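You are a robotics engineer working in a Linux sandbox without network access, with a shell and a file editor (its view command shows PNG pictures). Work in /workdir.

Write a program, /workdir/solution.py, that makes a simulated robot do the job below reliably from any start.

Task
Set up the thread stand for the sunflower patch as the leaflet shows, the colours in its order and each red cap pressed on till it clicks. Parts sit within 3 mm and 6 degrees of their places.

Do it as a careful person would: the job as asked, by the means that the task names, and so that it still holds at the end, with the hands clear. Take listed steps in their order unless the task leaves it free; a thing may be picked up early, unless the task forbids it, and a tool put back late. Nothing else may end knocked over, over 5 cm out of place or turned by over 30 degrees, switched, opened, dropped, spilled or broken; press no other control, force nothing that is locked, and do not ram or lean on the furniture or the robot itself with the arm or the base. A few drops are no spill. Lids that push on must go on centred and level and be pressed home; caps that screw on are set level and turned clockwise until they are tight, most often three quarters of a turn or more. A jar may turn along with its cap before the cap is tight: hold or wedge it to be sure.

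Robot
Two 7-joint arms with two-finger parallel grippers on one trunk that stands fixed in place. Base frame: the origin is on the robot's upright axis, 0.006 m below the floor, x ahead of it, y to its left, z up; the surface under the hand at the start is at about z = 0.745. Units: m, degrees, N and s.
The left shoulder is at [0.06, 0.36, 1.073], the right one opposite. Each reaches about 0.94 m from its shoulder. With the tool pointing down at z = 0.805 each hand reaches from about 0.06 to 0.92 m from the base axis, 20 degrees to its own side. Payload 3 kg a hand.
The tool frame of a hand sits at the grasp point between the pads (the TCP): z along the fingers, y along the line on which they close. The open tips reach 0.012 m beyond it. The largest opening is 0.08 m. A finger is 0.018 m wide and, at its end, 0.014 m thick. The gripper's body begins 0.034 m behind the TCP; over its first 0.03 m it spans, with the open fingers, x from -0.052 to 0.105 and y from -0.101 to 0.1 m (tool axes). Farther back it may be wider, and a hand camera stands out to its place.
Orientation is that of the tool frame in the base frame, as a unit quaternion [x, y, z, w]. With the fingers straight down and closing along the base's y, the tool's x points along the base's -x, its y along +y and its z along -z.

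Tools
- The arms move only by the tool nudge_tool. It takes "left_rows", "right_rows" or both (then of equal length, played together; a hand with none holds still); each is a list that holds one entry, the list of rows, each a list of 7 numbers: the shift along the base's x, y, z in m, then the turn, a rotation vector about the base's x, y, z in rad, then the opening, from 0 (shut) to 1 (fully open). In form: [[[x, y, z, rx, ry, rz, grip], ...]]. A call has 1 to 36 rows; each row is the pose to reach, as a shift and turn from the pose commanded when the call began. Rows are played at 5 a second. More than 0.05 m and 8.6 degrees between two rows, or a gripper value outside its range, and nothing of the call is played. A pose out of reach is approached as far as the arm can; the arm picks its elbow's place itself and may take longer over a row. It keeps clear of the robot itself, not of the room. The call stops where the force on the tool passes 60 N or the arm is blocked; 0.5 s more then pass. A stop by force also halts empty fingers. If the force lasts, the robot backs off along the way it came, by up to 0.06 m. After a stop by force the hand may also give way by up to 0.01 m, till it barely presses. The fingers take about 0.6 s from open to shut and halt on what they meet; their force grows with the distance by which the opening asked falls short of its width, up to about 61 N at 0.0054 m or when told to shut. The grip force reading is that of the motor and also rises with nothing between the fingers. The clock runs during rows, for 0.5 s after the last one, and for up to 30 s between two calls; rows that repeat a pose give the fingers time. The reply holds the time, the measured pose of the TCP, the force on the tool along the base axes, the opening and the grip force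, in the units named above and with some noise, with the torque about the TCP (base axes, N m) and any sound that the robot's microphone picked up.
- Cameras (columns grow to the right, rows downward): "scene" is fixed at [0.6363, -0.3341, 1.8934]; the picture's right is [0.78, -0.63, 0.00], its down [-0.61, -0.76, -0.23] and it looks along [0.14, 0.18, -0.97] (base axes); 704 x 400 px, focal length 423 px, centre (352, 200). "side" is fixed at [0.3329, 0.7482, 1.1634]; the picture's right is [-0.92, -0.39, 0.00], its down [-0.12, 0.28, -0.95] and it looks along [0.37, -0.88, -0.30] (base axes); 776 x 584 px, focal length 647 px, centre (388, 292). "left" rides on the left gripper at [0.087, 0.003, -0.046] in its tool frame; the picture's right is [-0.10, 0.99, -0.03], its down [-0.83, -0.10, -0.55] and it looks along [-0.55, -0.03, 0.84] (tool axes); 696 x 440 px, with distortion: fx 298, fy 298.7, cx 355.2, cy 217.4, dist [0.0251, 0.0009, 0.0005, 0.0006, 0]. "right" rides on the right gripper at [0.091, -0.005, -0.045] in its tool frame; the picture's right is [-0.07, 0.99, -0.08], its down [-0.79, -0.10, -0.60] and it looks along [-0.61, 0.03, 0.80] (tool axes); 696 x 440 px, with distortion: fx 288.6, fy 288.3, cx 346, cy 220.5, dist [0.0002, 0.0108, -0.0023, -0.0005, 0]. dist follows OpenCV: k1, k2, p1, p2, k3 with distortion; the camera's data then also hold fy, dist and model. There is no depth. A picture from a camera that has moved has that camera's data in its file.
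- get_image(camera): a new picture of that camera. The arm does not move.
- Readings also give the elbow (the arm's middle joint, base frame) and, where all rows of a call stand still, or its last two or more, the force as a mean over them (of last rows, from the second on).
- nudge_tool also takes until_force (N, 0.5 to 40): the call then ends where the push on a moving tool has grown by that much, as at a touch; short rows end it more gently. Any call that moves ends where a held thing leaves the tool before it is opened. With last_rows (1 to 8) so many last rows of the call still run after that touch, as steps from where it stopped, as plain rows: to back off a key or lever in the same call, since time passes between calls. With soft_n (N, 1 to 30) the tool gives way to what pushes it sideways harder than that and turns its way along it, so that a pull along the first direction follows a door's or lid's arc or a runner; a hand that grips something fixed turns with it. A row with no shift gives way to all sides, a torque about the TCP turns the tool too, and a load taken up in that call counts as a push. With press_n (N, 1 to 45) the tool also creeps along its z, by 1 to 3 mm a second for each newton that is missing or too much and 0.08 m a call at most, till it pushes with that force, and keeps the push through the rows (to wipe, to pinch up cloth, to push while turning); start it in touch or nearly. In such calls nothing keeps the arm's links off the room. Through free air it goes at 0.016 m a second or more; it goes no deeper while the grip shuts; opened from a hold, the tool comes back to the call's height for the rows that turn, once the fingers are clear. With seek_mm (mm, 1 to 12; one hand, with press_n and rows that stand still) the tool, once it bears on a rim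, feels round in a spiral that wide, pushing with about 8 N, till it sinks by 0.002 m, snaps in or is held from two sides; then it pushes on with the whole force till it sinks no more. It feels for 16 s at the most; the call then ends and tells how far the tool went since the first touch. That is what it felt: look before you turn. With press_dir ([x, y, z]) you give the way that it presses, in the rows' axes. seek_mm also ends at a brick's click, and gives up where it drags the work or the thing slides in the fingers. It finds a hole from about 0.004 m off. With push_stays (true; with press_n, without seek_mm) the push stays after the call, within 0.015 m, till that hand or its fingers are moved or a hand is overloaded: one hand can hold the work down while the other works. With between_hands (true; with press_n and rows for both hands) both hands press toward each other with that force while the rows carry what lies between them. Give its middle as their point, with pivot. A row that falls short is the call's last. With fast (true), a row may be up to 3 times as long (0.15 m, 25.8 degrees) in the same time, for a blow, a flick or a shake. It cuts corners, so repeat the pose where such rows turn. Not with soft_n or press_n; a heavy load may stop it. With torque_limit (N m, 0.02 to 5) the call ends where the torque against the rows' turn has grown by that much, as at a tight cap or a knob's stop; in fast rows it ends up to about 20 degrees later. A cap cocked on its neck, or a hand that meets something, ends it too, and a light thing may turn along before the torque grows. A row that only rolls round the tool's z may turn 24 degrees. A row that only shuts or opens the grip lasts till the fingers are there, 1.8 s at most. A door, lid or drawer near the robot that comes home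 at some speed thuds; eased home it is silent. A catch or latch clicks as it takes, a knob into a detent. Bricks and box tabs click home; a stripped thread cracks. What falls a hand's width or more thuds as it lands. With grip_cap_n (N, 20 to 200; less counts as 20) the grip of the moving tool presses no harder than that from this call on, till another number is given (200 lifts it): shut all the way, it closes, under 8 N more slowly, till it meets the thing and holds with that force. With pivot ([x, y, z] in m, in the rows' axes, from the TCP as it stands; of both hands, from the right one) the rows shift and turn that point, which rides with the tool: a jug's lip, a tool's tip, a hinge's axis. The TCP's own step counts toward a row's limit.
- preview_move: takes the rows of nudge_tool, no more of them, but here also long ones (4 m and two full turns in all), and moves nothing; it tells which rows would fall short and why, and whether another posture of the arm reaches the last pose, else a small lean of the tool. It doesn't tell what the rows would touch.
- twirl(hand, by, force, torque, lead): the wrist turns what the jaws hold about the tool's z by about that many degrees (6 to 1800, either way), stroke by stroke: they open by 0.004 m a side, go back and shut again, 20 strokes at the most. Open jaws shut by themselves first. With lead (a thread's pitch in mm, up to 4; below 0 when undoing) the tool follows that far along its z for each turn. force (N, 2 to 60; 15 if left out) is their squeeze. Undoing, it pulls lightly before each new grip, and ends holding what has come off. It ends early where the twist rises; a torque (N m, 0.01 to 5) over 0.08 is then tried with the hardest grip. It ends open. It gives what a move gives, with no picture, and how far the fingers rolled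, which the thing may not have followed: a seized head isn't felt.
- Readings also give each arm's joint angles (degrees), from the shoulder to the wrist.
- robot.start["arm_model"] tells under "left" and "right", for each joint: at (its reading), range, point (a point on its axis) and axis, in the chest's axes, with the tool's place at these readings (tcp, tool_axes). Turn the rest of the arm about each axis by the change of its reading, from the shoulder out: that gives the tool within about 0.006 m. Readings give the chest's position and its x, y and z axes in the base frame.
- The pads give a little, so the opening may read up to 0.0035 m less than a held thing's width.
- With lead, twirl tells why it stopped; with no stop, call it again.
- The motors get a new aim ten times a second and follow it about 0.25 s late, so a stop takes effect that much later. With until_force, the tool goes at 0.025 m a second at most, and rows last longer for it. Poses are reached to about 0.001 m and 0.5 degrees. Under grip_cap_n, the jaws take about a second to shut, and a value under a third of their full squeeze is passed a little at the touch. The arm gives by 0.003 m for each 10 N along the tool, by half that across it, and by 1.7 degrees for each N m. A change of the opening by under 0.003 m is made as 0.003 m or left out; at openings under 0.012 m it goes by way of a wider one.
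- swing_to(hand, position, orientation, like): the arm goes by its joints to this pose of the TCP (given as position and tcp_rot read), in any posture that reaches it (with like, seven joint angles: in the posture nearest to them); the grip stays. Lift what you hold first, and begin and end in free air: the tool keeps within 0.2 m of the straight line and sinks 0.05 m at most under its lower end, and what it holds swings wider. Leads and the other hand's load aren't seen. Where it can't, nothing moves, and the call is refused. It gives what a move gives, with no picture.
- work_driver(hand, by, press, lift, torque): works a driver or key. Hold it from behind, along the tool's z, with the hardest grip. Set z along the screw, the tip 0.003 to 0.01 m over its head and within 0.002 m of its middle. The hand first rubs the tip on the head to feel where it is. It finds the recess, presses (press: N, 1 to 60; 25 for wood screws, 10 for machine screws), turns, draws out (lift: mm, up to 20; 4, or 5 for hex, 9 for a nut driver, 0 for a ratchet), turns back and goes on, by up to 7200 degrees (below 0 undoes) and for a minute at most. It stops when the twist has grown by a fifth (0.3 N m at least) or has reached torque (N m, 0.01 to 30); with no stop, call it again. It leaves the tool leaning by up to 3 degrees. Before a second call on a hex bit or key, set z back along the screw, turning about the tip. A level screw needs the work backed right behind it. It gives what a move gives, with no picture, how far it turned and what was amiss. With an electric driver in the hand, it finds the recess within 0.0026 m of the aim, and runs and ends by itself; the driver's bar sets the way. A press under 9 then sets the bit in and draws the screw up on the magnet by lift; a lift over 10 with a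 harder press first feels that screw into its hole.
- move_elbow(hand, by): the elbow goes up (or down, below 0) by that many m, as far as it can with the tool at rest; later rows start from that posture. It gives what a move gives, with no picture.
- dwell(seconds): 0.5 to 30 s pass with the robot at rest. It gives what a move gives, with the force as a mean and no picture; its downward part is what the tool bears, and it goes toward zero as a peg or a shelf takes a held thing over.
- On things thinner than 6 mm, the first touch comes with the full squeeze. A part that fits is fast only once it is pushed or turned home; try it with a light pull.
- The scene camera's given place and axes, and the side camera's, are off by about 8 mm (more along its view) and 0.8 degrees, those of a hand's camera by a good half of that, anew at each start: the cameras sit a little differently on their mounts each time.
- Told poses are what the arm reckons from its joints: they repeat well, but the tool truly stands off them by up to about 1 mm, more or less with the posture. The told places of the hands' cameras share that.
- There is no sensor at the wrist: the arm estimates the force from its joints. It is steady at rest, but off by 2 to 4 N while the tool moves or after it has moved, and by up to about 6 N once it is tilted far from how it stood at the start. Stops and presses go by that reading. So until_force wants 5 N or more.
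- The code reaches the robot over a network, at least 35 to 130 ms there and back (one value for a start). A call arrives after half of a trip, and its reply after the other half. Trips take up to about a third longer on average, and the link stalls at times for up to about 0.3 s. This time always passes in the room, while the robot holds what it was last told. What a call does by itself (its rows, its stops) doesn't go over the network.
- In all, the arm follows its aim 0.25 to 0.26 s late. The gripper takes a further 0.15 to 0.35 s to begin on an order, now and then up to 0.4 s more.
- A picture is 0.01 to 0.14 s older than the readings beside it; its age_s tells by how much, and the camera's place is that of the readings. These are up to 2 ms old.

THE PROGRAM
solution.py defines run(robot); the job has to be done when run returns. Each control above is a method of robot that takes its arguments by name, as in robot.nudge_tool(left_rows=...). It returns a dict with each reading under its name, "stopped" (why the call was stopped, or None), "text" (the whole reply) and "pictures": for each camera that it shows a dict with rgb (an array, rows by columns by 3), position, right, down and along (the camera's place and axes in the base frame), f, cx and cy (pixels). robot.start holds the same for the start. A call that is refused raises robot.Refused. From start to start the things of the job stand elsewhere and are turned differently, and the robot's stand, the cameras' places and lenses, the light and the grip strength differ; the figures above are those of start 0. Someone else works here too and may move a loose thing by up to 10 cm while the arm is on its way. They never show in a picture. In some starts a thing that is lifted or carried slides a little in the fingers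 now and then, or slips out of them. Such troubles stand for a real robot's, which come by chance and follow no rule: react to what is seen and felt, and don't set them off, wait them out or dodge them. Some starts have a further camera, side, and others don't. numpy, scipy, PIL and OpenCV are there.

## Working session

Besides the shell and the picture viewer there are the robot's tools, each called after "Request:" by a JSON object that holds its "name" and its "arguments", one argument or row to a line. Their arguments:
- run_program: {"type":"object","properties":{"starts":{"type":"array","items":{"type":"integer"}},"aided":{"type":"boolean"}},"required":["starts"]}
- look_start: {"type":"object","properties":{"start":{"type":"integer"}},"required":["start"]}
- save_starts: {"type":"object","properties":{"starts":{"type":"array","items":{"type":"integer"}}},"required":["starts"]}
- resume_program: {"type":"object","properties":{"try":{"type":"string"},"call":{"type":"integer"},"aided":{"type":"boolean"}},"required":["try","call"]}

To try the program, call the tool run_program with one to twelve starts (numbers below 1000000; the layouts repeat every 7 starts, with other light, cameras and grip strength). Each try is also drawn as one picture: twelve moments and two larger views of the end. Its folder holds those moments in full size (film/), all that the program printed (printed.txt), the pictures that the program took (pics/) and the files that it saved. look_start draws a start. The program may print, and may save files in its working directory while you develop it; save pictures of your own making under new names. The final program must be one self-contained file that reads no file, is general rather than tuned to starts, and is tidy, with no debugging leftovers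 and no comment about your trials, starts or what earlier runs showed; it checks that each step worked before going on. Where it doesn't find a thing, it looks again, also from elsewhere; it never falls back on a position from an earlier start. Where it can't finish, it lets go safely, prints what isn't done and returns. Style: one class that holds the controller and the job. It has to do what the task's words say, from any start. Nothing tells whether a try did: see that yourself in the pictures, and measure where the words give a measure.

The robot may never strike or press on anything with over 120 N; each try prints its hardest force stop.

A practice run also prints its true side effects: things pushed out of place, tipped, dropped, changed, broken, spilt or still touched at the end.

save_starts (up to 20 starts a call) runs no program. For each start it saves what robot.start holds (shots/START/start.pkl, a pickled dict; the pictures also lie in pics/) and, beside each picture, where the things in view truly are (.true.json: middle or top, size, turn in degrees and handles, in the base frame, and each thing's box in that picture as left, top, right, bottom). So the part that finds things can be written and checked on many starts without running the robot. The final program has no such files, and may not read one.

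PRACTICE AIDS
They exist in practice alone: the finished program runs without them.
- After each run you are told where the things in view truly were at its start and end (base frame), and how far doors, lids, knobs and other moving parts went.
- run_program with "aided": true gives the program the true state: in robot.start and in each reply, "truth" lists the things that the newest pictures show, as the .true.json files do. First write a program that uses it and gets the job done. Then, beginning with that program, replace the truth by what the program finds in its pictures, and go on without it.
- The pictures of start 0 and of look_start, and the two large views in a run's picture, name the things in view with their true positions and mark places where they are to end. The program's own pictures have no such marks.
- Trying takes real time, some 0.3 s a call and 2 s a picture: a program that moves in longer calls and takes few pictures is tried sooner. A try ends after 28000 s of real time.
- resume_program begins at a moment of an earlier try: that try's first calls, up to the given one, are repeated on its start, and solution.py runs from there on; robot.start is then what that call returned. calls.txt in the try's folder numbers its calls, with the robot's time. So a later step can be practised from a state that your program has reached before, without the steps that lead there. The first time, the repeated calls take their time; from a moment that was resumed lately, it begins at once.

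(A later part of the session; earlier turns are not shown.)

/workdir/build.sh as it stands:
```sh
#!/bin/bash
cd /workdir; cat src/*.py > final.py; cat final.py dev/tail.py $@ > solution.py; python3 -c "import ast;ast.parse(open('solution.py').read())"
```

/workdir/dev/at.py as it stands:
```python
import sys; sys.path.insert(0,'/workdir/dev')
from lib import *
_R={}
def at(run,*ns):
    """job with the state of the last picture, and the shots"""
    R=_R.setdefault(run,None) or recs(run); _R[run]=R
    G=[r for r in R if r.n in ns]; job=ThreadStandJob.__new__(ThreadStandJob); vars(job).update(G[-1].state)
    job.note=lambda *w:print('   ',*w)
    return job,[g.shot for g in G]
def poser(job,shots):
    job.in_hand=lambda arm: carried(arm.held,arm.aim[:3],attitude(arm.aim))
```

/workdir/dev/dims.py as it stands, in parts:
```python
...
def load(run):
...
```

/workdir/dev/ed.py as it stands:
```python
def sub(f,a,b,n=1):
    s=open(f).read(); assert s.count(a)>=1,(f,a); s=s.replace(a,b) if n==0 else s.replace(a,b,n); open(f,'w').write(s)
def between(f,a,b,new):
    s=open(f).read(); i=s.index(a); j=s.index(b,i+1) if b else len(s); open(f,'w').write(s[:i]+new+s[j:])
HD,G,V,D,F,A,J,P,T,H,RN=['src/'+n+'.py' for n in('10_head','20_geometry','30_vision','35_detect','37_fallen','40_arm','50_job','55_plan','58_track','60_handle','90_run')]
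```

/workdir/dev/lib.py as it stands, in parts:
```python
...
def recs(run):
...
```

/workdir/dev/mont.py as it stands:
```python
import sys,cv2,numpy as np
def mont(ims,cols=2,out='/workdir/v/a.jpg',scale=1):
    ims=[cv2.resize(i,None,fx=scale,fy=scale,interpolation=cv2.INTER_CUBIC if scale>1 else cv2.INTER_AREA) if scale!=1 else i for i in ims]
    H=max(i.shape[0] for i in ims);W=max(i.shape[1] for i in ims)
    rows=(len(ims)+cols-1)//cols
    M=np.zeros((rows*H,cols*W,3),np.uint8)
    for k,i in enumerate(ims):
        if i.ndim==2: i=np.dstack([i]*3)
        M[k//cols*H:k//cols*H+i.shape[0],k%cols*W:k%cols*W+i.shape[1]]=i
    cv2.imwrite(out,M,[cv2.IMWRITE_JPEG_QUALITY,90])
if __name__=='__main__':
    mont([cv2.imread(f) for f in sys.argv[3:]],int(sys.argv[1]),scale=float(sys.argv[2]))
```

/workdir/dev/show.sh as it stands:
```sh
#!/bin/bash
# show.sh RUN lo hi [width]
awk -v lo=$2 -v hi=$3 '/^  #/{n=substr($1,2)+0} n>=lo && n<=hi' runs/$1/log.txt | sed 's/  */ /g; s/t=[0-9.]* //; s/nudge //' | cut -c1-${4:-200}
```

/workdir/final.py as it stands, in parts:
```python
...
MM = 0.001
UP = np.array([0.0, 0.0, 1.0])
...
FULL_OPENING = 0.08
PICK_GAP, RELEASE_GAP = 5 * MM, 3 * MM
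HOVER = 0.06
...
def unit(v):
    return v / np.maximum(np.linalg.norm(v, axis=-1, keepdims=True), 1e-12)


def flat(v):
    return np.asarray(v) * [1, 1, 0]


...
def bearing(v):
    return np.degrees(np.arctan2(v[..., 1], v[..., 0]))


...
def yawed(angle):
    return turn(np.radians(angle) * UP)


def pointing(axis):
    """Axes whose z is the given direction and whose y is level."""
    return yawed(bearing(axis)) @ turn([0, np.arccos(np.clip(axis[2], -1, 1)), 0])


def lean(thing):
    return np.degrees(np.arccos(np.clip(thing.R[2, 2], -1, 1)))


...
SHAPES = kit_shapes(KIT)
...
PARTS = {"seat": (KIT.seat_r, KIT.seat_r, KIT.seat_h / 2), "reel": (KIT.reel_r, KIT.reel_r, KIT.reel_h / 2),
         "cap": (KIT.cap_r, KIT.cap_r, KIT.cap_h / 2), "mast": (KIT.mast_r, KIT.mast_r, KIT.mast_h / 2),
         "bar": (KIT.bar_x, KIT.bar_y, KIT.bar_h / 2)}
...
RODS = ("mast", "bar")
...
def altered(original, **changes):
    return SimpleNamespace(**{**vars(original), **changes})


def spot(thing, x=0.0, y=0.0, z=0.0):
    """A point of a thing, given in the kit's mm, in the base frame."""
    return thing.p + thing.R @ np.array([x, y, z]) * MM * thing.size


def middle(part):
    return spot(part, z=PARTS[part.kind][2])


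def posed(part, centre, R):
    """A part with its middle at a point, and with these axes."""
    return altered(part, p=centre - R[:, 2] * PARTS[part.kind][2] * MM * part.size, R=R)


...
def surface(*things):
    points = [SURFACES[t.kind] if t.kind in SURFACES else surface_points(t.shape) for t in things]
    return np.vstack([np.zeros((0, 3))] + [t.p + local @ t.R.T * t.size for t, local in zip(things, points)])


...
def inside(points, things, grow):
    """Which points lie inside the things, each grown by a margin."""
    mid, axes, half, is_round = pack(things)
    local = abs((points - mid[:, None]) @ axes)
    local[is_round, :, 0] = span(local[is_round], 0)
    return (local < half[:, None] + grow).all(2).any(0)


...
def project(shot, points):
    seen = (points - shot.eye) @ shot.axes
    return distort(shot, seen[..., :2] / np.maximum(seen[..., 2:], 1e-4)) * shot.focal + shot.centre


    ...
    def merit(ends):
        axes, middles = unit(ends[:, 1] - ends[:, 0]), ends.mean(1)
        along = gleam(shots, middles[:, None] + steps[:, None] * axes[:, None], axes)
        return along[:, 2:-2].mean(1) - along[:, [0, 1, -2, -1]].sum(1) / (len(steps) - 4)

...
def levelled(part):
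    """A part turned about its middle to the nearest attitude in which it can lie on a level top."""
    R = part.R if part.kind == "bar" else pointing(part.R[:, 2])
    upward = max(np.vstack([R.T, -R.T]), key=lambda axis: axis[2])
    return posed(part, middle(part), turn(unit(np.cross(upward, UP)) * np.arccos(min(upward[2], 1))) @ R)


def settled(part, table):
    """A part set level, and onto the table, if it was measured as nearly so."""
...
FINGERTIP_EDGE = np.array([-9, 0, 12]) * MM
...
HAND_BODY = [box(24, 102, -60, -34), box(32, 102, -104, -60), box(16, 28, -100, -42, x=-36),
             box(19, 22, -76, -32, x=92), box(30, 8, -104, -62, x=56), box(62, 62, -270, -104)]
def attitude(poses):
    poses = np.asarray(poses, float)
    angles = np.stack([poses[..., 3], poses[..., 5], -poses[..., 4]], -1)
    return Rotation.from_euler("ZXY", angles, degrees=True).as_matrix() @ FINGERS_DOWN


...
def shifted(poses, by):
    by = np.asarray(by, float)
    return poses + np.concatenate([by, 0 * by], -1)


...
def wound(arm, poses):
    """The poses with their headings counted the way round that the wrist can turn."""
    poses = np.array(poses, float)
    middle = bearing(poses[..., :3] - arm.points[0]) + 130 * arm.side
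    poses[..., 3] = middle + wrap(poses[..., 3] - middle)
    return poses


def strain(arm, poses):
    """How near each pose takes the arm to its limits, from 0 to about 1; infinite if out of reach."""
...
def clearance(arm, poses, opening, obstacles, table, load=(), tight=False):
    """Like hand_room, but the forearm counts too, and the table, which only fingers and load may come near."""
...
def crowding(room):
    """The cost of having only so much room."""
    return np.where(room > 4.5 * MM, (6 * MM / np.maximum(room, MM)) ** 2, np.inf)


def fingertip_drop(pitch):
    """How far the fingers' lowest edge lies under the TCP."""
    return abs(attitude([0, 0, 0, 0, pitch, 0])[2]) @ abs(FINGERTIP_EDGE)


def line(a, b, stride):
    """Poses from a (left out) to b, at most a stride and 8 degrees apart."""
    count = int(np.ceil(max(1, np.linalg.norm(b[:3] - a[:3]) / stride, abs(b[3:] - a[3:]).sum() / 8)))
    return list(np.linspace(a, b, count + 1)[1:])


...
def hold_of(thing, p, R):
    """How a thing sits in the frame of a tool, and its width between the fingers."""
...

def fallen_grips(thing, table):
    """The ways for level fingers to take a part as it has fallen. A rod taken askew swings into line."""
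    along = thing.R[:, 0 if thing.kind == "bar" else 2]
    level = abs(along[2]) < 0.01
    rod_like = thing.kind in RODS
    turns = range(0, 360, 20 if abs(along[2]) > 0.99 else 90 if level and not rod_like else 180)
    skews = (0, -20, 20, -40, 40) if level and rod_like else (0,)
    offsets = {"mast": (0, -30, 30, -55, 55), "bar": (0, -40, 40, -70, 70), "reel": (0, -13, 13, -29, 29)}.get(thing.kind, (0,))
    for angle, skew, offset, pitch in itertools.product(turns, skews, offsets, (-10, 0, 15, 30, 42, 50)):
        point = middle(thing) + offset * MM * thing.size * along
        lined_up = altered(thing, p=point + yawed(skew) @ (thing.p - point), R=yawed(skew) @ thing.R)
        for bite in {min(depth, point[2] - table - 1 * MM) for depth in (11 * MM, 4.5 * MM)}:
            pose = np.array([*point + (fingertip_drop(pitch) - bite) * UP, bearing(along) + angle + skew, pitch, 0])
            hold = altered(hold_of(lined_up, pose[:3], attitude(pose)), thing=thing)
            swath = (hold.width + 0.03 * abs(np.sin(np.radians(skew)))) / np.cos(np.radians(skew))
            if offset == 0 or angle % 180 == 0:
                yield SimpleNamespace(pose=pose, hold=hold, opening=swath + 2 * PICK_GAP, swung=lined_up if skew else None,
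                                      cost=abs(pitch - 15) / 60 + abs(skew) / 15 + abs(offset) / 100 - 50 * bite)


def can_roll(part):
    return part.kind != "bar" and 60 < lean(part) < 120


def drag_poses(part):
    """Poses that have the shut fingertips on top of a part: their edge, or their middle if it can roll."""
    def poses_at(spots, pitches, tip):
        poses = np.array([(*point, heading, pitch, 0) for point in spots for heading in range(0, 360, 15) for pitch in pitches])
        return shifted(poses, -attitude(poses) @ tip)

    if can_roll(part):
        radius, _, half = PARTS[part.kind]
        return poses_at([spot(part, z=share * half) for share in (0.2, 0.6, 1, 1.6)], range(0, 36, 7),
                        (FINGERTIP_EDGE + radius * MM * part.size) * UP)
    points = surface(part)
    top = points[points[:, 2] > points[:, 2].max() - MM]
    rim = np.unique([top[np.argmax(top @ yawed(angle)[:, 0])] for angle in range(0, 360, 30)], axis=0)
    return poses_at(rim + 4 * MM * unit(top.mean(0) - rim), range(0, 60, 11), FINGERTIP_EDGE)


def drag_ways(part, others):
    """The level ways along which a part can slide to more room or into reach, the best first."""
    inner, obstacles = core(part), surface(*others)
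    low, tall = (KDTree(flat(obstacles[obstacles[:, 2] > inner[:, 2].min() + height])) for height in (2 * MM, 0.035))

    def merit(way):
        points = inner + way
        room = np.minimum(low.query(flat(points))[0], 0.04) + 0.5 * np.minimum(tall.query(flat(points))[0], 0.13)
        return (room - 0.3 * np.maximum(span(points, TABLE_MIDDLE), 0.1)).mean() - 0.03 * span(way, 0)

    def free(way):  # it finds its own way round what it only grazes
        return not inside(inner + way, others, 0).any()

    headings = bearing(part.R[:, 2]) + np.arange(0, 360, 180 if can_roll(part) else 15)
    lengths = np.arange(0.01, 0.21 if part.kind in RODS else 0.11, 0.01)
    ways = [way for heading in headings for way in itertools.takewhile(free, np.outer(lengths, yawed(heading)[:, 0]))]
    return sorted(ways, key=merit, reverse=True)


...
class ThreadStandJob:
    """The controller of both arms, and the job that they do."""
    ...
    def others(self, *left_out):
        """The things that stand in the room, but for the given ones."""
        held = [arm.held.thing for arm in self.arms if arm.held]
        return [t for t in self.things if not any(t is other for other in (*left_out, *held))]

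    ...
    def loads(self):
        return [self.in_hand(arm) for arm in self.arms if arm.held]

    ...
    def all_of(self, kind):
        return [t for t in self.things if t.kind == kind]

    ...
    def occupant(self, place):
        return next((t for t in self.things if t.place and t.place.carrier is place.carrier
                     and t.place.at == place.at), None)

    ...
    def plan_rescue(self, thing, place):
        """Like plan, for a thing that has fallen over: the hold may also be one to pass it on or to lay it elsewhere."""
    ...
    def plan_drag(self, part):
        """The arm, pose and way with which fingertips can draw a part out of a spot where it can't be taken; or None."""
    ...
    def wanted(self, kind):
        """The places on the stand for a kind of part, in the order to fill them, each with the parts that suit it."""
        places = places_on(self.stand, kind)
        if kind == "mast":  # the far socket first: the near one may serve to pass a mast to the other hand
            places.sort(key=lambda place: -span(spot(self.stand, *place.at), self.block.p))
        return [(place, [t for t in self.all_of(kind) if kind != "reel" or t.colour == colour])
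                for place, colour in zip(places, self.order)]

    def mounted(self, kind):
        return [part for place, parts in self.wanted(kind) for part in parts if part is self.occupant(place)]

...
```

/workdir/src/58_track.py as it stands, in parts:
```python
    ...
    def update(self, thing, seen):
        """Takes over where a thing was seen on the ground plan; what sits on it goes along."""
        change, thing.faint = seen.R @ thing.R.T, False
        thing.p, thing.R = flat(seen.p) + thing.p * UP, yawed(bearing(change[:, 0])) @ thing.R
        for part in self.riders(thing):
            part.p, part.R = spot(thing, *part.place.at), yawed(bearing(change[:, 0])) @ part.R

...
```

```bash
cd /workdir && cat > dev/mc2.py <<'EOF'
# mc2.py kind N : share of lying parts that can be gripped
import sys; sys.path.insert(0,'dev')
from at import *
import lib
def states(run,kind):
    out={}
    for r in [SimpleNamespace(**pickle.loads(b)) for b in pickle.load(open(f'runs/{run}/recs.pkl','rb'))]:
        job=ThreadStandJob.__new__(ThreadStandJob); vars(job).update(r.state); job.note=lambda *w:None
        if not job.order: continue
        for x in job.things: x.shape=SHAPES[x.kind]; x.faint=False
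        arm=next((a for a in job.arms if a.held and a.held.thing.kind==kind),None)
        if arm and len(job.mounted(kind)) not in out:
            t=arm.held.thing; arm.held=None
            if t.place: continue
            out[len(job.mounted(kind))]=(job,t,next(p for p,parts in job.wanted(kind) if not job.occupant(p)),t.p.copy())
    return list(out.values())
def cases(kind,N,seed=0):
    rng=np.random.default_rng(seed)
    for run in ('021_start39','021_start40','021_start48','021_start42','021_start43','021_start44','015_start38'):
        S=states(run,kind); k=0
        while k<N:
            job,t,place,src=S[k%len(S)]; dst=spot(place.carrier,*place.at); f=min(rng.uniform(0,2),1); p=flat(src+f*(dst-src))
            ax=yawed(rng.uniform(0,360))[:,0]
            if kind=='mast': m=p+ax*rng.uniform(0.04,0.12)+np.cross(ax,UP)*rng.normal(0,0.04)
            else: m=p+yawed(rng.uniform(0,360))[:,0]*abs(rng.normal(0.1,0.06))
            s=posed(t,m+(job.table+PARTS[kind][0 if kind in('mast','reel') else 2]*MM*t.size)*UP,pointing(ax) if kind in('mast','reel') else np.eye(3))
            if inside(surface(s)+MM*UP,job.others(t),0).any(): continue
            t.p,t.R=s.p,s.R; k+=1
            yield run,job,t,place
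def reachable(job,t,free=False):
    obstacles=surface(*job.others(t)); near=KDTree(obstacles)
    grips=[g for g in lib.fallen_grips(t,job.table) if free or not g.swung or near.query(surface(g.swung))[0].min()>8*MM]
    for arm in job.arms:
        poses=wound(arm,[g.pose for g in grips]); costs=np.maximum(strain(arm,poses),strain(arm,shifted(poses,HOVER*UP)))
        for g,pose,c in zip(grips,poses,costs):
            if c<np.inf and (free or crowding(clearance(arm,pose[None],g.opening,obstacles,job.table,tight=True))[0]<np.inf): return True
    return False
if __name__=='__main__':
    kind=sys.argv[1]; row={}
    for run,job,t,place in cases(kind,int(sys.argv[2])):
        row[run]=row.get(run,'')+('.' if reachable(job,t) else 'b' if reachable(job,t,True) else 'F')
    for r in row: print(r,row[r])
    a=''.join(row.values()); print(kind,'ok',a.count('.')/len(a),'blocked',a.count('b')/len(a),'far',a.count('F')/len(a))
EOF
export OMP_NUM_THREADS=1; (time python3 dev/mc2.py mast 24) > /tmp/m.txt 2>&1 & (time python3 dev/mc2.py reel 24) > /tmp/r.txt 2>&1; wait; cat /tmp/m.txt /tmp/r.txt
```

```text
021_start39 b.Fb.FFb..bb.F.Fb..bF...
021_start40 .....bb.b...b...F..bb.F.
021_start48 bb...b.b..b.b..b.b.b.b.b
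021_start42 b.b.......b..bF...F.F.F.
021_start43 b...F..F.bFF....b..bb...
021_start44 F...F.........F.F.F.F.b.
015_start38 .b.b.bbb.bb...b..b.b.b..
mast ok 0.6011904761904762 blocked 0.26785714285714285 far 0.13095238095238096

real	1m15.281s
user	1m14.858s
sys	0m0.320s
021_start39 ....b...Fb....b.b.....F.
021_start40 b...............bbb.....
021_start48 ....................F...
021_start42 .........F..F.......FF..
021_start43 ..F.................b...
021_start44 ...F..F..F....b..F.F....
015_start38 .bFF.......b.b....b..b..
reel ok 0.8214285714285714 blocked 0.08928571428571429 far 0.08928571428571429

real	0m20.169s
user	0m19.566s
sys	0m0.485s
```

```bash
cd /workdir && cat > /tmp/p.py <<'EOF'
import sys; sys.path.insert(0,'dev')
from ed import *
between(A,'def fallen_grips(','def can_roll','''def fallen_grips(thing, table):
    """The ways for level fingers to take a part as it has fallen. A long part taken askew swings into line."""
    along = thing.R[:, 0 if thing.kind == "bar" else 2]
    level = abs(along[2]) < 0.01
    offsets = {"mast": (30, 52, 70), "bar": (40, 70, 95), "reel": (13, 29)}.get(thing.kind, ())
    turns = range(0, 360, 20 if abs(along[2]) > 0.99 else 90 if level and thing.kind not in RODS else 180)
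    skews = both_ways((20, 40, 55) if level and offsets else ())
    for angle, skew, offset in itertools.product(turns, skews, both_ways(offsets)):
        point = middle(thing) + offset * MM * thing.size * along
        lined_up = altered(thing, p=point + yawed(skew) @ (thing.p - point), R=yawed(skew) @ thing.R)
        bites = {min(depth, point[2] - table - 1 * MM) for depth in (11 * MM, 4.5 * MM)}
        for pitch, bite in itertools.product((-10, 0, 15, 30, 42, 50), bites):
            pose = np.array([*point + (fingertip_drop(pitch) - bite) * UP, bearing(along) + angle + skew, pitch, 0])
            hold = altered(hold_of(lined_up, pose[:3], attitude(pose)), thing=thing)
            opening = (hold.width + 0.03 * abs(np.sin(np.radians(skew)))) / np.cos(np.radians(skew)) + 2 * PICK_GAP
            if opening < FULL_OPENING and (angle % 180 == 0 or offset == skew == 0):
                yield SimpleNamespace(pose=pose, hold=hold, opening=opening, swung=lined_up if skew else None,
                                      cost=abs(pitch - 15) / 60 + abs(skew) / 15 + abs(offset) / 100 - 50 * bite)


''')
sub(A,'def fallen_grips(','''def both_ways(amounts):
    return [0, *amounts, *(-amount for amount in amounts)]


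def fallen_grips(''')
EOF
python3 /tmp/p.py; export OMP_NUM_THREADS=1; (time python3 dev/mc2.py mast 24) > /tmp/m.txt 2>&1 & (time python3 dev/mc2.py reel 24) > /tmp/r.txt 2>&1; wait; cat /tmp/m.txt /tmp/r.txt | grep -v "^$\|user\|sys"
```

```text
021_start39 ..Fb.bbb..bb.F.bb...b...
021_start40 .....bb.....b...F..bb.b.
021_start48 b....b.b..b.b....b.b.b.b
021_start42 b.b.......b..bb...F.F.F.
021_start43 b...b..F.bbb....b..b....
021_start44 F...F.........b.F.F.F...
015_start38 .b.b.bb..b....b..b.b.b..
mast ok 0.6547619047619048 blocked 0.27380952380952384 far 0.07142857142857142
real	2m15.939s
021_start39 ........bb......b.....F.
021_start40 b................bb.....
021_start48 ....................F...
021_start42 .........F..F.......Fb..
021_start43 ........................
021_start44 ...F..F..F....b..F.F....
015_start38 .bb........b.b....b..b..
reel ok 0.8571428571428571 blocked 0.08333333333333333 far 0.05952380952380952
real	1m33.580s
```

```bash
cd /workdir && cat > /tmp/mc3.py <<'EOF'
import sys; sys.path.insert(0,'dev')
from mc2 import *
kind=sys.argv[1]; half=int(sys.argv[2])
for i,(run,job,t,place) in enumerate(cases(kind,24)):
    if i%2!=half or reachable(job,t): continue
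    l=(middle(t)-job.stand.p)@job.stand.R/MM; res=[]
    things=job.things; job.things=[x for x in things if x is t or x.kind!='mast']; res.append('M' if reachable(job,t) else '-'); job.things=things
    p0=job.stand.p.copy()
    for d in (0.045,0.09):
        job.update(job.stand,altered(job.stand,p=p0-d*job.stand.R[:,1])); res.append('S' if reachable(job,t) else '-')
    job.update(job.stand,altered(job.stand,p=p0))
    m=middle(t); c='-'
    for k in range(2):
        pl=job.plan_drag(t)
        if not pl: break
        t.p=t.p+pl.way; c='d'
        if reachable(job,t): c='D'; break
    print(run[-2:],len(job.mounted(kind)),m[:2].round(2),l[:2].round(),round((bearing(t.R[:,2])-bearing(job.stand.R[:,0]))%180),''.join(res),c,flush=True)
EOF
export OMP_NUM_THREADS=1; timeout 570 python3 /tmp/mc3.py mast 0 > /tmp/m.txt 2>&1 & timeout 570 python3 /tmp/mc3.py mast 1 > /tmp/r.txt 2>&1; wait; cat /tmp/m.txt /tmp/r.txt | sort | sed 's/  */ /g'
```

```text
38 0 [ 0.93 -0.29] [215. 63.] 19 -SS d
38 0 [ 0.95 -0.23] [163. 103.] 92 -SS -
38 1 [ 0.89 -0.29] [203. 20.] 108 -SS d
38 1 [ 0.92 -0.23] [161. 74.] 180 --- -
38 1 [ 0.92 -0.24] [169. 68.] 65 -SS d
38 1 [ 0.92 -0.28] [203. 53.] 22 -SS D
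38 1 [ 0.94 -0.24] [171. 90.] 115 -SS d
38 1 [ 0.95 -0.31] [237. 76.] 33 -SS d
38 1 [ 0.97 -0.3 ] [236. 100.] 22 --- -
39 0 [ 0.87 -0.03] [ -0. 100.] 26 --S -
39 0 [ 1. -0.21] [188. 223.] 77 --- -
39 0 [ 1. -0.24] [215. 217.] 63 --- -
39 0 [ 1. -0.33] [307. 213.] 27 --- -
39 0 [0.9 0.08] [-107. 135.] 119 --S -
39 1 [ 0.86 -0.03] [ 3. 93.] 171 --- d
39 1 [ 0.86 -0.2 ] [165. 82.] 14 -SS d
39 1 [ 0.89 -0.05] [ 23. 123.] 133 -SS d
39 1 [ 0.96 -0.49] [461. 171.] 5 --- -
39 1 [ 0.99 -0.19] [165. 217.] 74 --- -
39 1 [ 0.99 -0.45] [419. 204.] 38 --- -
40 0 [ 0.85 -0.08] [-47. 68.] 6 -SS d
40 0 [ 0.88 -0.05] [-77. 87.] 11 --- -
40 0 [ 0.92 -0.14] [ 3. 149.] 159 --- D
40 0 [0.89 0.07] [-197. 67.] 175 --- d
40 0 [0.93 0.01] [-147. 119.] 6 --- -
40 1 [ 0.84 -0.12] [-1. 61.] 2 -SS D
40 1 [ 0.85 -0.1 ] [-28. 69.] 173 -SS -
42 0 [ 0.86 -0.08] [-10. 62.] 178 -SS -
42 0 [ 0.9 -0.14] [ 16. 125.] 68 -SS d
42 0 [ 0.95 -0.21] [ 44. 208.] 73 --S d
42 0 [ 0.97 -0.07] [-77. 145.] 124 --- -
42 0 [ 0.98 -0.03] [-123. 136.] 136 --- -
42 0 [ 1.01 -0.06] [-116. 173.] 68 --- -
42 0 [0.98 0.02] [-160. 104.] 151 --- -
42 1 [ 0.85 -0.15] [47. 86.] 173 -SS D
43 0 [ 0.92 -0.09] [275. 148.] 39 --- D
43 0 [ 0.94 -0.01] [195. 168.] 95 --- D
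43 0 [0.87 0.18] [ 2. 106.] 40 -SS d
43 0 [0.91 0.16] [ 25. 147.] 165 --- -
43 1 [ 0.91 -0.03] [215. 137.] 32 --- -
43 1 [ 0.96 -0.07] [255. 196.] 84 --- -
43 1 [0.86 0.19] [-7. 92.] 156 -SS d
43 1 [0.89 0.11] [ 71. 120.] 145 --- d
44 0 [ 0.96 -0.11] [-106. 144.] 115 --- -
44 0 [ 0.97 -0. ] [-187. 81.] 132 --- -
44 0 [ 0.97 -0.01] [-182. 86.] 106 --- -
44 0 [ 0.97 -0.02] [-180. 98.] 122 --- -
44 0 [ 0.98 -0.01] [-196. 96.] 139 --- -
44 0 [0.97 0. ] [-191. 80.] 167 --- -
48 0 [ 0.85 -0.09] [ 33. 102.] 141 MSS D
48 0 [ 0.88 -0.1 ] [ 30. 134.] 30 --S d
48 0 [ 0.88 -0.11] [ 40. 135.] 74 MSS D
48 0 [ 0.91 -0.08] [ 2. 164.] 67 --- -
48 0 [0.89 0.05] [-115. 110.] 72 -SS -
48 0 [0.89 0.12] [-183. 92.] 174 --- D
48 0 [0.9 0.03] [-104. 122.] 159 --- -
48 0 [0.91 0.02] [-99. 137.] 148 --- -
48 0 [0.91 0.07] [-142. 121.] 149 --- -
```

```bash
cd /workdir && for d in runs/015_* runs/021_*; do echo -n "$(basename $d): "; grep -h "LOST" $d/log.txt | awk '{printf "%s(z%s) ", $3, $7}'; echo; done | grep "(" 
```

```text
015_start27: cap(z0.9051) 
015_start30: seat(z0.9037) 
015_start34: seat(z0.8786) seat(z0.9062) reel(z0.8115) 
015_start35: seat(z0.9046) 
021_start47: cap(z0.8673) bar(z0.8277) 
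021_start48: mast(z0.9772) 
```

```bash
cd /workdir && dev/show.sh 025_start44 258 262 170; dev/show.sh 025_start40 125 129 170;  dev/show.sh 025_start41 144 147 170; dev/show.sh 022_start48 264 267 170
```

```text
 #258 r n=4 d=[ 1.3 10.5 -9.1] -> [0.9072, -0.1906, 0.7787] F[0.9, 0.1, 0.0] w0.0/21.2 q[-3, 81, 30, 45, -26, 32, -195] 
 #259 r n=10 d=[ -0.1 0. -28. ] {'until_force': 6} -> [0.9079, -0.1904, 0.7639] F[-0.5, 2.1, 1.3] w0.0/21.2 q[-2, 84, 30, 41, -26, 33, -196] stopped in row 8 (right hand)
 #260 r n=24 d=[-22.9 -66.2 0. ] {'press_n': 8, 'press_dir': [0, 0, -1]} -> [0.8856, -0.2511, 0.7531] F[1.5, 11.2, 11.1] w0.0/21.4 q[-13, 76, 30, 60, -28, 24, -197] 
 #261 r n=5 d=[ 0. 0. 60.] -> [0.884, -0.2569, 0.8056] F[1.1, 1.9, -0.5] w0.0/21.2 q[-15, 68, 31, 67, -28, 26, -195] 
 #262 r n=11 d=[-72.2 68.9 142.2] -> [0.8121, -0.1882, 0.9485] F[0.4, 0.1, 0.2] w0.0/21.0 q[19, 36, -7, 93, -37, 25, -114] 
 #125 r n=27 d=[-281.9 -522.9 90.2] -> [0.45, -0.48, 1.032] F[1.2, 0.6, -1.9] w0.0435/0.1 q[20, -29, -34, 151, -31, 51, -112] 
 #126 l n=17 d=[ 410.3 -364.9 -232.7] -> [0.8601, 0.1149, 0.7983] F[-1.0, -0.1, -0.7] w0.0/28.5 q[10, 67, 10, 59, -16, 33, -170] 
 #127 l n=10 d=[ 0. 0. -27.9] {'until_force': 6} -> [0.861, 0.1147, 0.7794] F[-1.3, 0.1, 1.6] w0.0/28.5 q[10, 70, 10, 56, -16, 33, -170] stopped in row 10 (left hand): th
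 #128 l n=14 d=[27.2 29.3 0. ] {'press_n': 8, 'press_dir': [0, 0, -1]} -> [0.8887, 0.1435, 0.7791] F[-1.2, -2.8, 9.2] w0.0/29.0 q[9, 77, 11, 42, -15, 39, -175] 
 #129 l n=5 d=[ 0. 0. 60.] -> [0.8875, 0.1441, 0.8344] F[0.2, 0.5, -1.5] w0.0/28.3 q[8, 69, 12, 50, -15, 40, -174] 
 #144 r n=1 d=[-0.1 -0. -0.1] -> [0.8915, -0.141, 0.8123] F[1.3, -0.2, 1.9] w0.0/25.1 q[12, 69, 6, 54, -44, 31, -118] 
 #145 r n=10 d=[ -0.1 0. -28.1] {'until_force': 6} -> [0.8917, -0.1403, 0.7908] F[2.1, -1.2, 0.0] w0.0/24.4 q[12, 72, 5, 52, -45, 30, -117] stopped in row 10 (right hand)
 #146 r n=11 d=[ 8.2 28.9 0. ] {'press_n': 8, 'press_dir': [0, 0, -1]} -> [0.8993, -0.1119, 0.7819] F[2.1, 0.2, 1.1] w0.0/25.2 q[15, 83, 7, 34, -41, 37, -122] 
 #147 r n=6 d=[ 0. 0. 60.] -> [0.8989, -0.1118, 0.8409] F[1.6, 0.7, 0.8] w0.0/24.8 q[14, 71, 7, 47, -42, 36, -120] 
 #264 r n=19 d=[ 386.2 420.1 -257. ] -> [0.8358, -0.061, 0.7919] F[0.5, 0.3, 0.1] w0.0/24.4 q[22, 71, -1, 48, -5, 47, -154] 
 #265 r n=10 d=[ 0. 0.2 -28. ] {'until_force': 6} -> [0.8365, -0.0606, 0.7716] F[0.9, 0.0, 0.0] w0.0/24.4 q[22, 75, -1, 45, -5, 47, -154] stopped in row 10 (right hand): 
 #266 r n=27 d=[ -2.9 -79.9 0. ] {'press_n': 8, 'press_dir': [0, 0, -1]} -> [0.8326, -0.1349, 0.7627] F[-1.1, 9.6, 7.7] w0.0/23.9 q[16, 66, 0, 63, -6, 36, -159] 
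 #267 r n=5 d=[ 0. 0. 60.] -> [0.8327, -0.1408, 0.8164] F[0.8, 1.0, -1.1] w0.0/23.7 q[15, 59, 0, 67, -7, 39, -159] 
```

```bash
cd /workdir && cat > /tmp/p.py <<'EOF'
import sys; sys.path.insert(0,'dev')
from ed import *
between(A,'def drag_poses(','def drag_ways','''def drag_poses(part):
    """Poses that have the edge of the shut fingertips on top of a part. If it can roll, it is to roll nearer."""
    if can_roll(part):
        radius, _, half = PARTS[part.kind]
        spots = [spot(part, z=z) + radius * MM * part.size * UP for z in np.linspace(15, 2 * half - 15, 5)]
    else:
        points = surface(part)
        top = points[points[:, 2] > points[:, 2].max() - MM]
        rim = np.unique([top[np.argmax(top @ yawed(angle)[:, 0])] for angle in range(0, 360, 30)], axis=0)
        spots = rim + 4 * MM * unit(top.mean(0) - rim)
    choices = itertools.product(spots, range(0, 360, 15), range(0, 60, 11))
    poses = np.array([(*point, heading, pitch, 0) for point, heading, pitch in choices])
    return shifted(poses, -attitude(poses) @ (FINGERTIP_EDGE - [1.5 * MM * can_roll(part), 0, 0]))


''')
sub(A,"    return sorted(ways, key=merit, reverse=True)\n","    return sorted((way for way in ways if merit(way) > merit(0 * way)), key=merit, reverse=True)\n")
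EOF
python3 /tmp/p.py; cat > /tmp/t.py <<'EOF'
import sys; sys.path.insert(0,'dev')
from at import *
for run,n,kind in (('025_start44',263,'mast'),('025_start41',149,'reel'),('025_start40',131,'reel'),('022_start48',269,'mast'),('025_start43',300,'mast')):
    R=recs(run); n=min(r.n for r in R if r.n>=n)
    job,shots=at(run,n)
    for t in job.things: t.shape=SHAPES[t.kind]
    t=[t for t in job.all_of(kind) if lean(t)>45][0]
    place=next(p for p,parts in job.wanted(kind) if not job.occupant(p))
    t0=time.time(); p=job.plan_rescue(t,place); print(run,middle(t),bearing(t.R[:,2]),p and (p.arm.hand,p.cost,p.pose,p.opening),round(time.time()-t0))
    if not p:
        d=job.plan_drag(t); print('   drag',d and (d.arm.hand,d.pose,d.way))
        if d: t.p=t.p+d.way; p=job.plan_rescue(t,place); print('   ',p and (p.arm.hand,p.cost,p.pose))
EOF
python3 /tmp/t.py
```

```text
025_start44 [ 0.9341 -0.1282  0.743 ] 70.9101781187057 None 0
   drag None
025_start41 [ 0.9129 -0.1284  0.7667] -105.78679361943345 None 0
   drag ('right', array([ 0.9131, -0.1357,  0.8014,  0.    , 33.    ,  0.    ]), array([0.0027, 0.0096, 0.    ]))
    None
025_start40 [0.859  0.0994 0.7503] 47.1152541718443 ('left', np.float64(4.712401665998849), array([ 0.8775,  0.1193,  0.7607, 27.1153, 30.    ,  0.    ]), np.float64(0.06060649717809367)) 7
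pics 88 recs 85
pics 88 recs 85
022_start48 [ 0.8422 -0.0013  0.7574] 87.904942448011 None 0
   drag ('right', array([  0.8451,  -0.0624,   0.7753, -15.    ,  22.    ,   0.    ]), array([-0.0029, -0.0799,  0.    ]))
    ('right', np.float64(3.397302208280202), array([   0.8369,   -0.1476,    0.7638, -272.0951,   15.    ,    0.    ]))
025_start43 [0.9352 0.2328 0.7392] 76.96427332234002 None 0
   drag None
```

```bash
cd /workdir && cat > /tmp/t2.py <<'EOF'
import sys; sys.path.insert(0,'dev')
from at import *
for run,n,kind in (('025_start44',263,'mast'),('025_start41',149,'reel'),('025_start43',300,'mast')):
    R=recs(run); n=min(r.n for r in R if r.n>=n)
    job,shots=at(run,n)
    t=[t for t in job.all_of(kind) if lean(t)>45][0]; O=job.others(t); L=job.all_of('leaflet')[0]
    print(run,'leaflet',L.p,bearing(L.R[:,0]),'lean',lean(t)); t=settled(levelled(t),job.table)
    grips=list(fallen_grips(t,job.table)); k=0
    for arm in job.arms:
        poses=wound(arm,[g.pose for g in grips]); costs=np.maximum(strain(arm,poses),strain(arm,shifted(poses,HOVER*UP)))
        rows=[]
        for g,pose,c in zip(grips,poses,costs):
            if c<np.inf:
                sw=min((KDTree(surface(o)).query(surface(g.swung))[0].min(),o.kind) for o in O) if g.swung else (1,'')
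                cl=min((clearance(arm,pose[None],g.opening,surface(o),job.table,tight=True)[0],o.kind) for o in O)
                rows.append((-min(cl[0],sw[0]),arm.hand,pose.round(3),round(sw[0],3),sw[1],round(cl[0],3),cl[1]))
        for r in sorted(rows,key=lambda r:r[0])[:5]: print('  ',*r[1:])
EOF
python3 /tmp/t2.py
```

```text
025_start44 leaflet [ 1.0662 -0.0353  0.7375] -94.30970956684872 lean 89.99999999999983
   right [ 0.912 -0.193  0.754 30.91  30.     0.   ] 0.023 leaflet 0.001 cap
   right [ 0.912 -0.193  0.754 15.91  30.     0.   ] 0.01 leaflet -0.01 cap
   right [ 0.912 -0.193  0.754 30.91  42.     0.   ] 0.023 leaflet -0.022 cap
   right [ 0.912 -0.193  0.753 30.91  50.     0.   ] 0.023 leaflet -0.031 reel
   right [ 0.917 -0.177  0.754 30.91  42.     0.   ] 0.033 leaflet -0.035 cap
025_start41 leaflet [ 1.0002 -0.0986  0.7478] -106.71505015606536 lean 89.99999999999974
   right [  0.913  -0.128   0.777 -15.787  42.      0.   ] 1  -0.019 stand
   right [  0.913  -0.128   0.777 -15.787  50.      0.   ] 1  -0.043 stand
   right [  0.913  -0.128   0.77  -15.787  50.      0.   ] 1  -0.05 stand
025_start43 leaflet [0.9639 0.212  0.73  ] -100.78905444572057 lean 93.74051115008128
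```

```bash
cd /workdir && cat > /tmp/t3.py <<'EOF'
import sys; sys.path.insert(0,'dev')
from at import *
ims=[]
for run,n in (('021_start48',262),('025_start42',None)):
    R=recs(run)
    r=[r for r in R if r.n==n][0] if n else [r for r in R if len(r.shot.fingers)>1][0]
    h=r.shot.fingers[1]; im=cv2.resize(np.clip(r.shot.rgb[:,:,::-1],0,255).astype(np.uint8),None,fx=1,fy=1)
    for s in HAND_BODY:
        C=np.array([s.mid+s.half*np.array(k) for k in itertools.product((-1,1),repeat=3)])
        for i,j in itertools.combinations(range(8),2):
            if bin(i^j).count('1')==1:
                u=project(r.shot,h.p+np.linspace(C[i],C[j],12)@h.R.T); cv2.polylines(im,[u.astype(np.int32)],False,(0,0,255),1,cv2.LINE_AA)
    ims.append(im)
mont(ims,2)
EOF
python3 /tmp/t3.py
```

```text
(no output)
```

View /workdir/v/a.jpg

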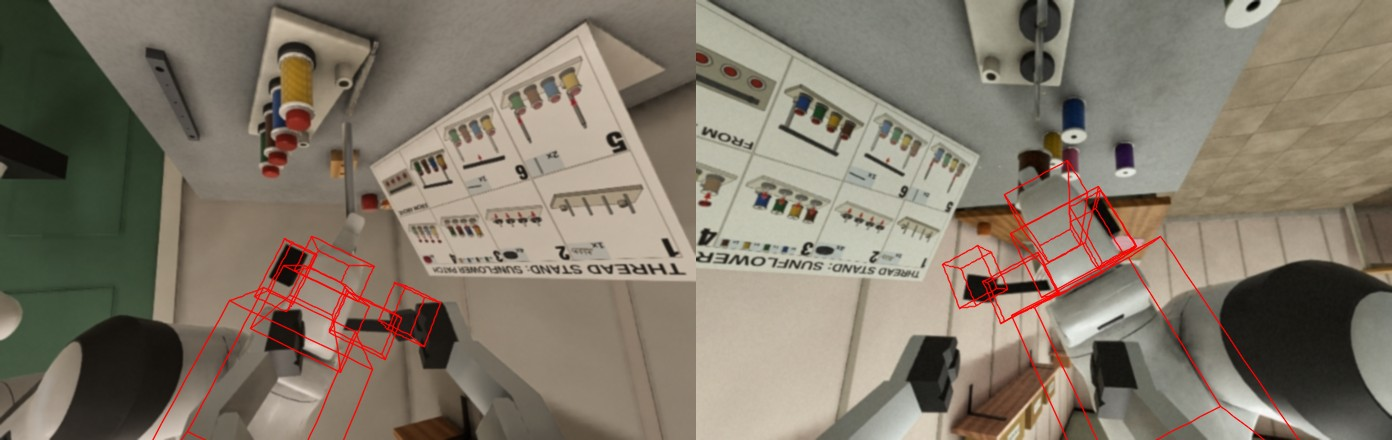

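```bash
cd /workdir && cat > /tmp/drop.py <<'EOF'

import random as _rd
_DROP={'seat':[None]*_rd.randrange(4)+[_rd.uniform(0.6,1)],'cap':[None]*_rd.randrange(4)+[_rd.uniform(0.5,0.97)],'bar':[_rd.uniform(0.3,0.99)]}
EOF
./build.sh /tmp/drop.py
```

```text
(no output)
```

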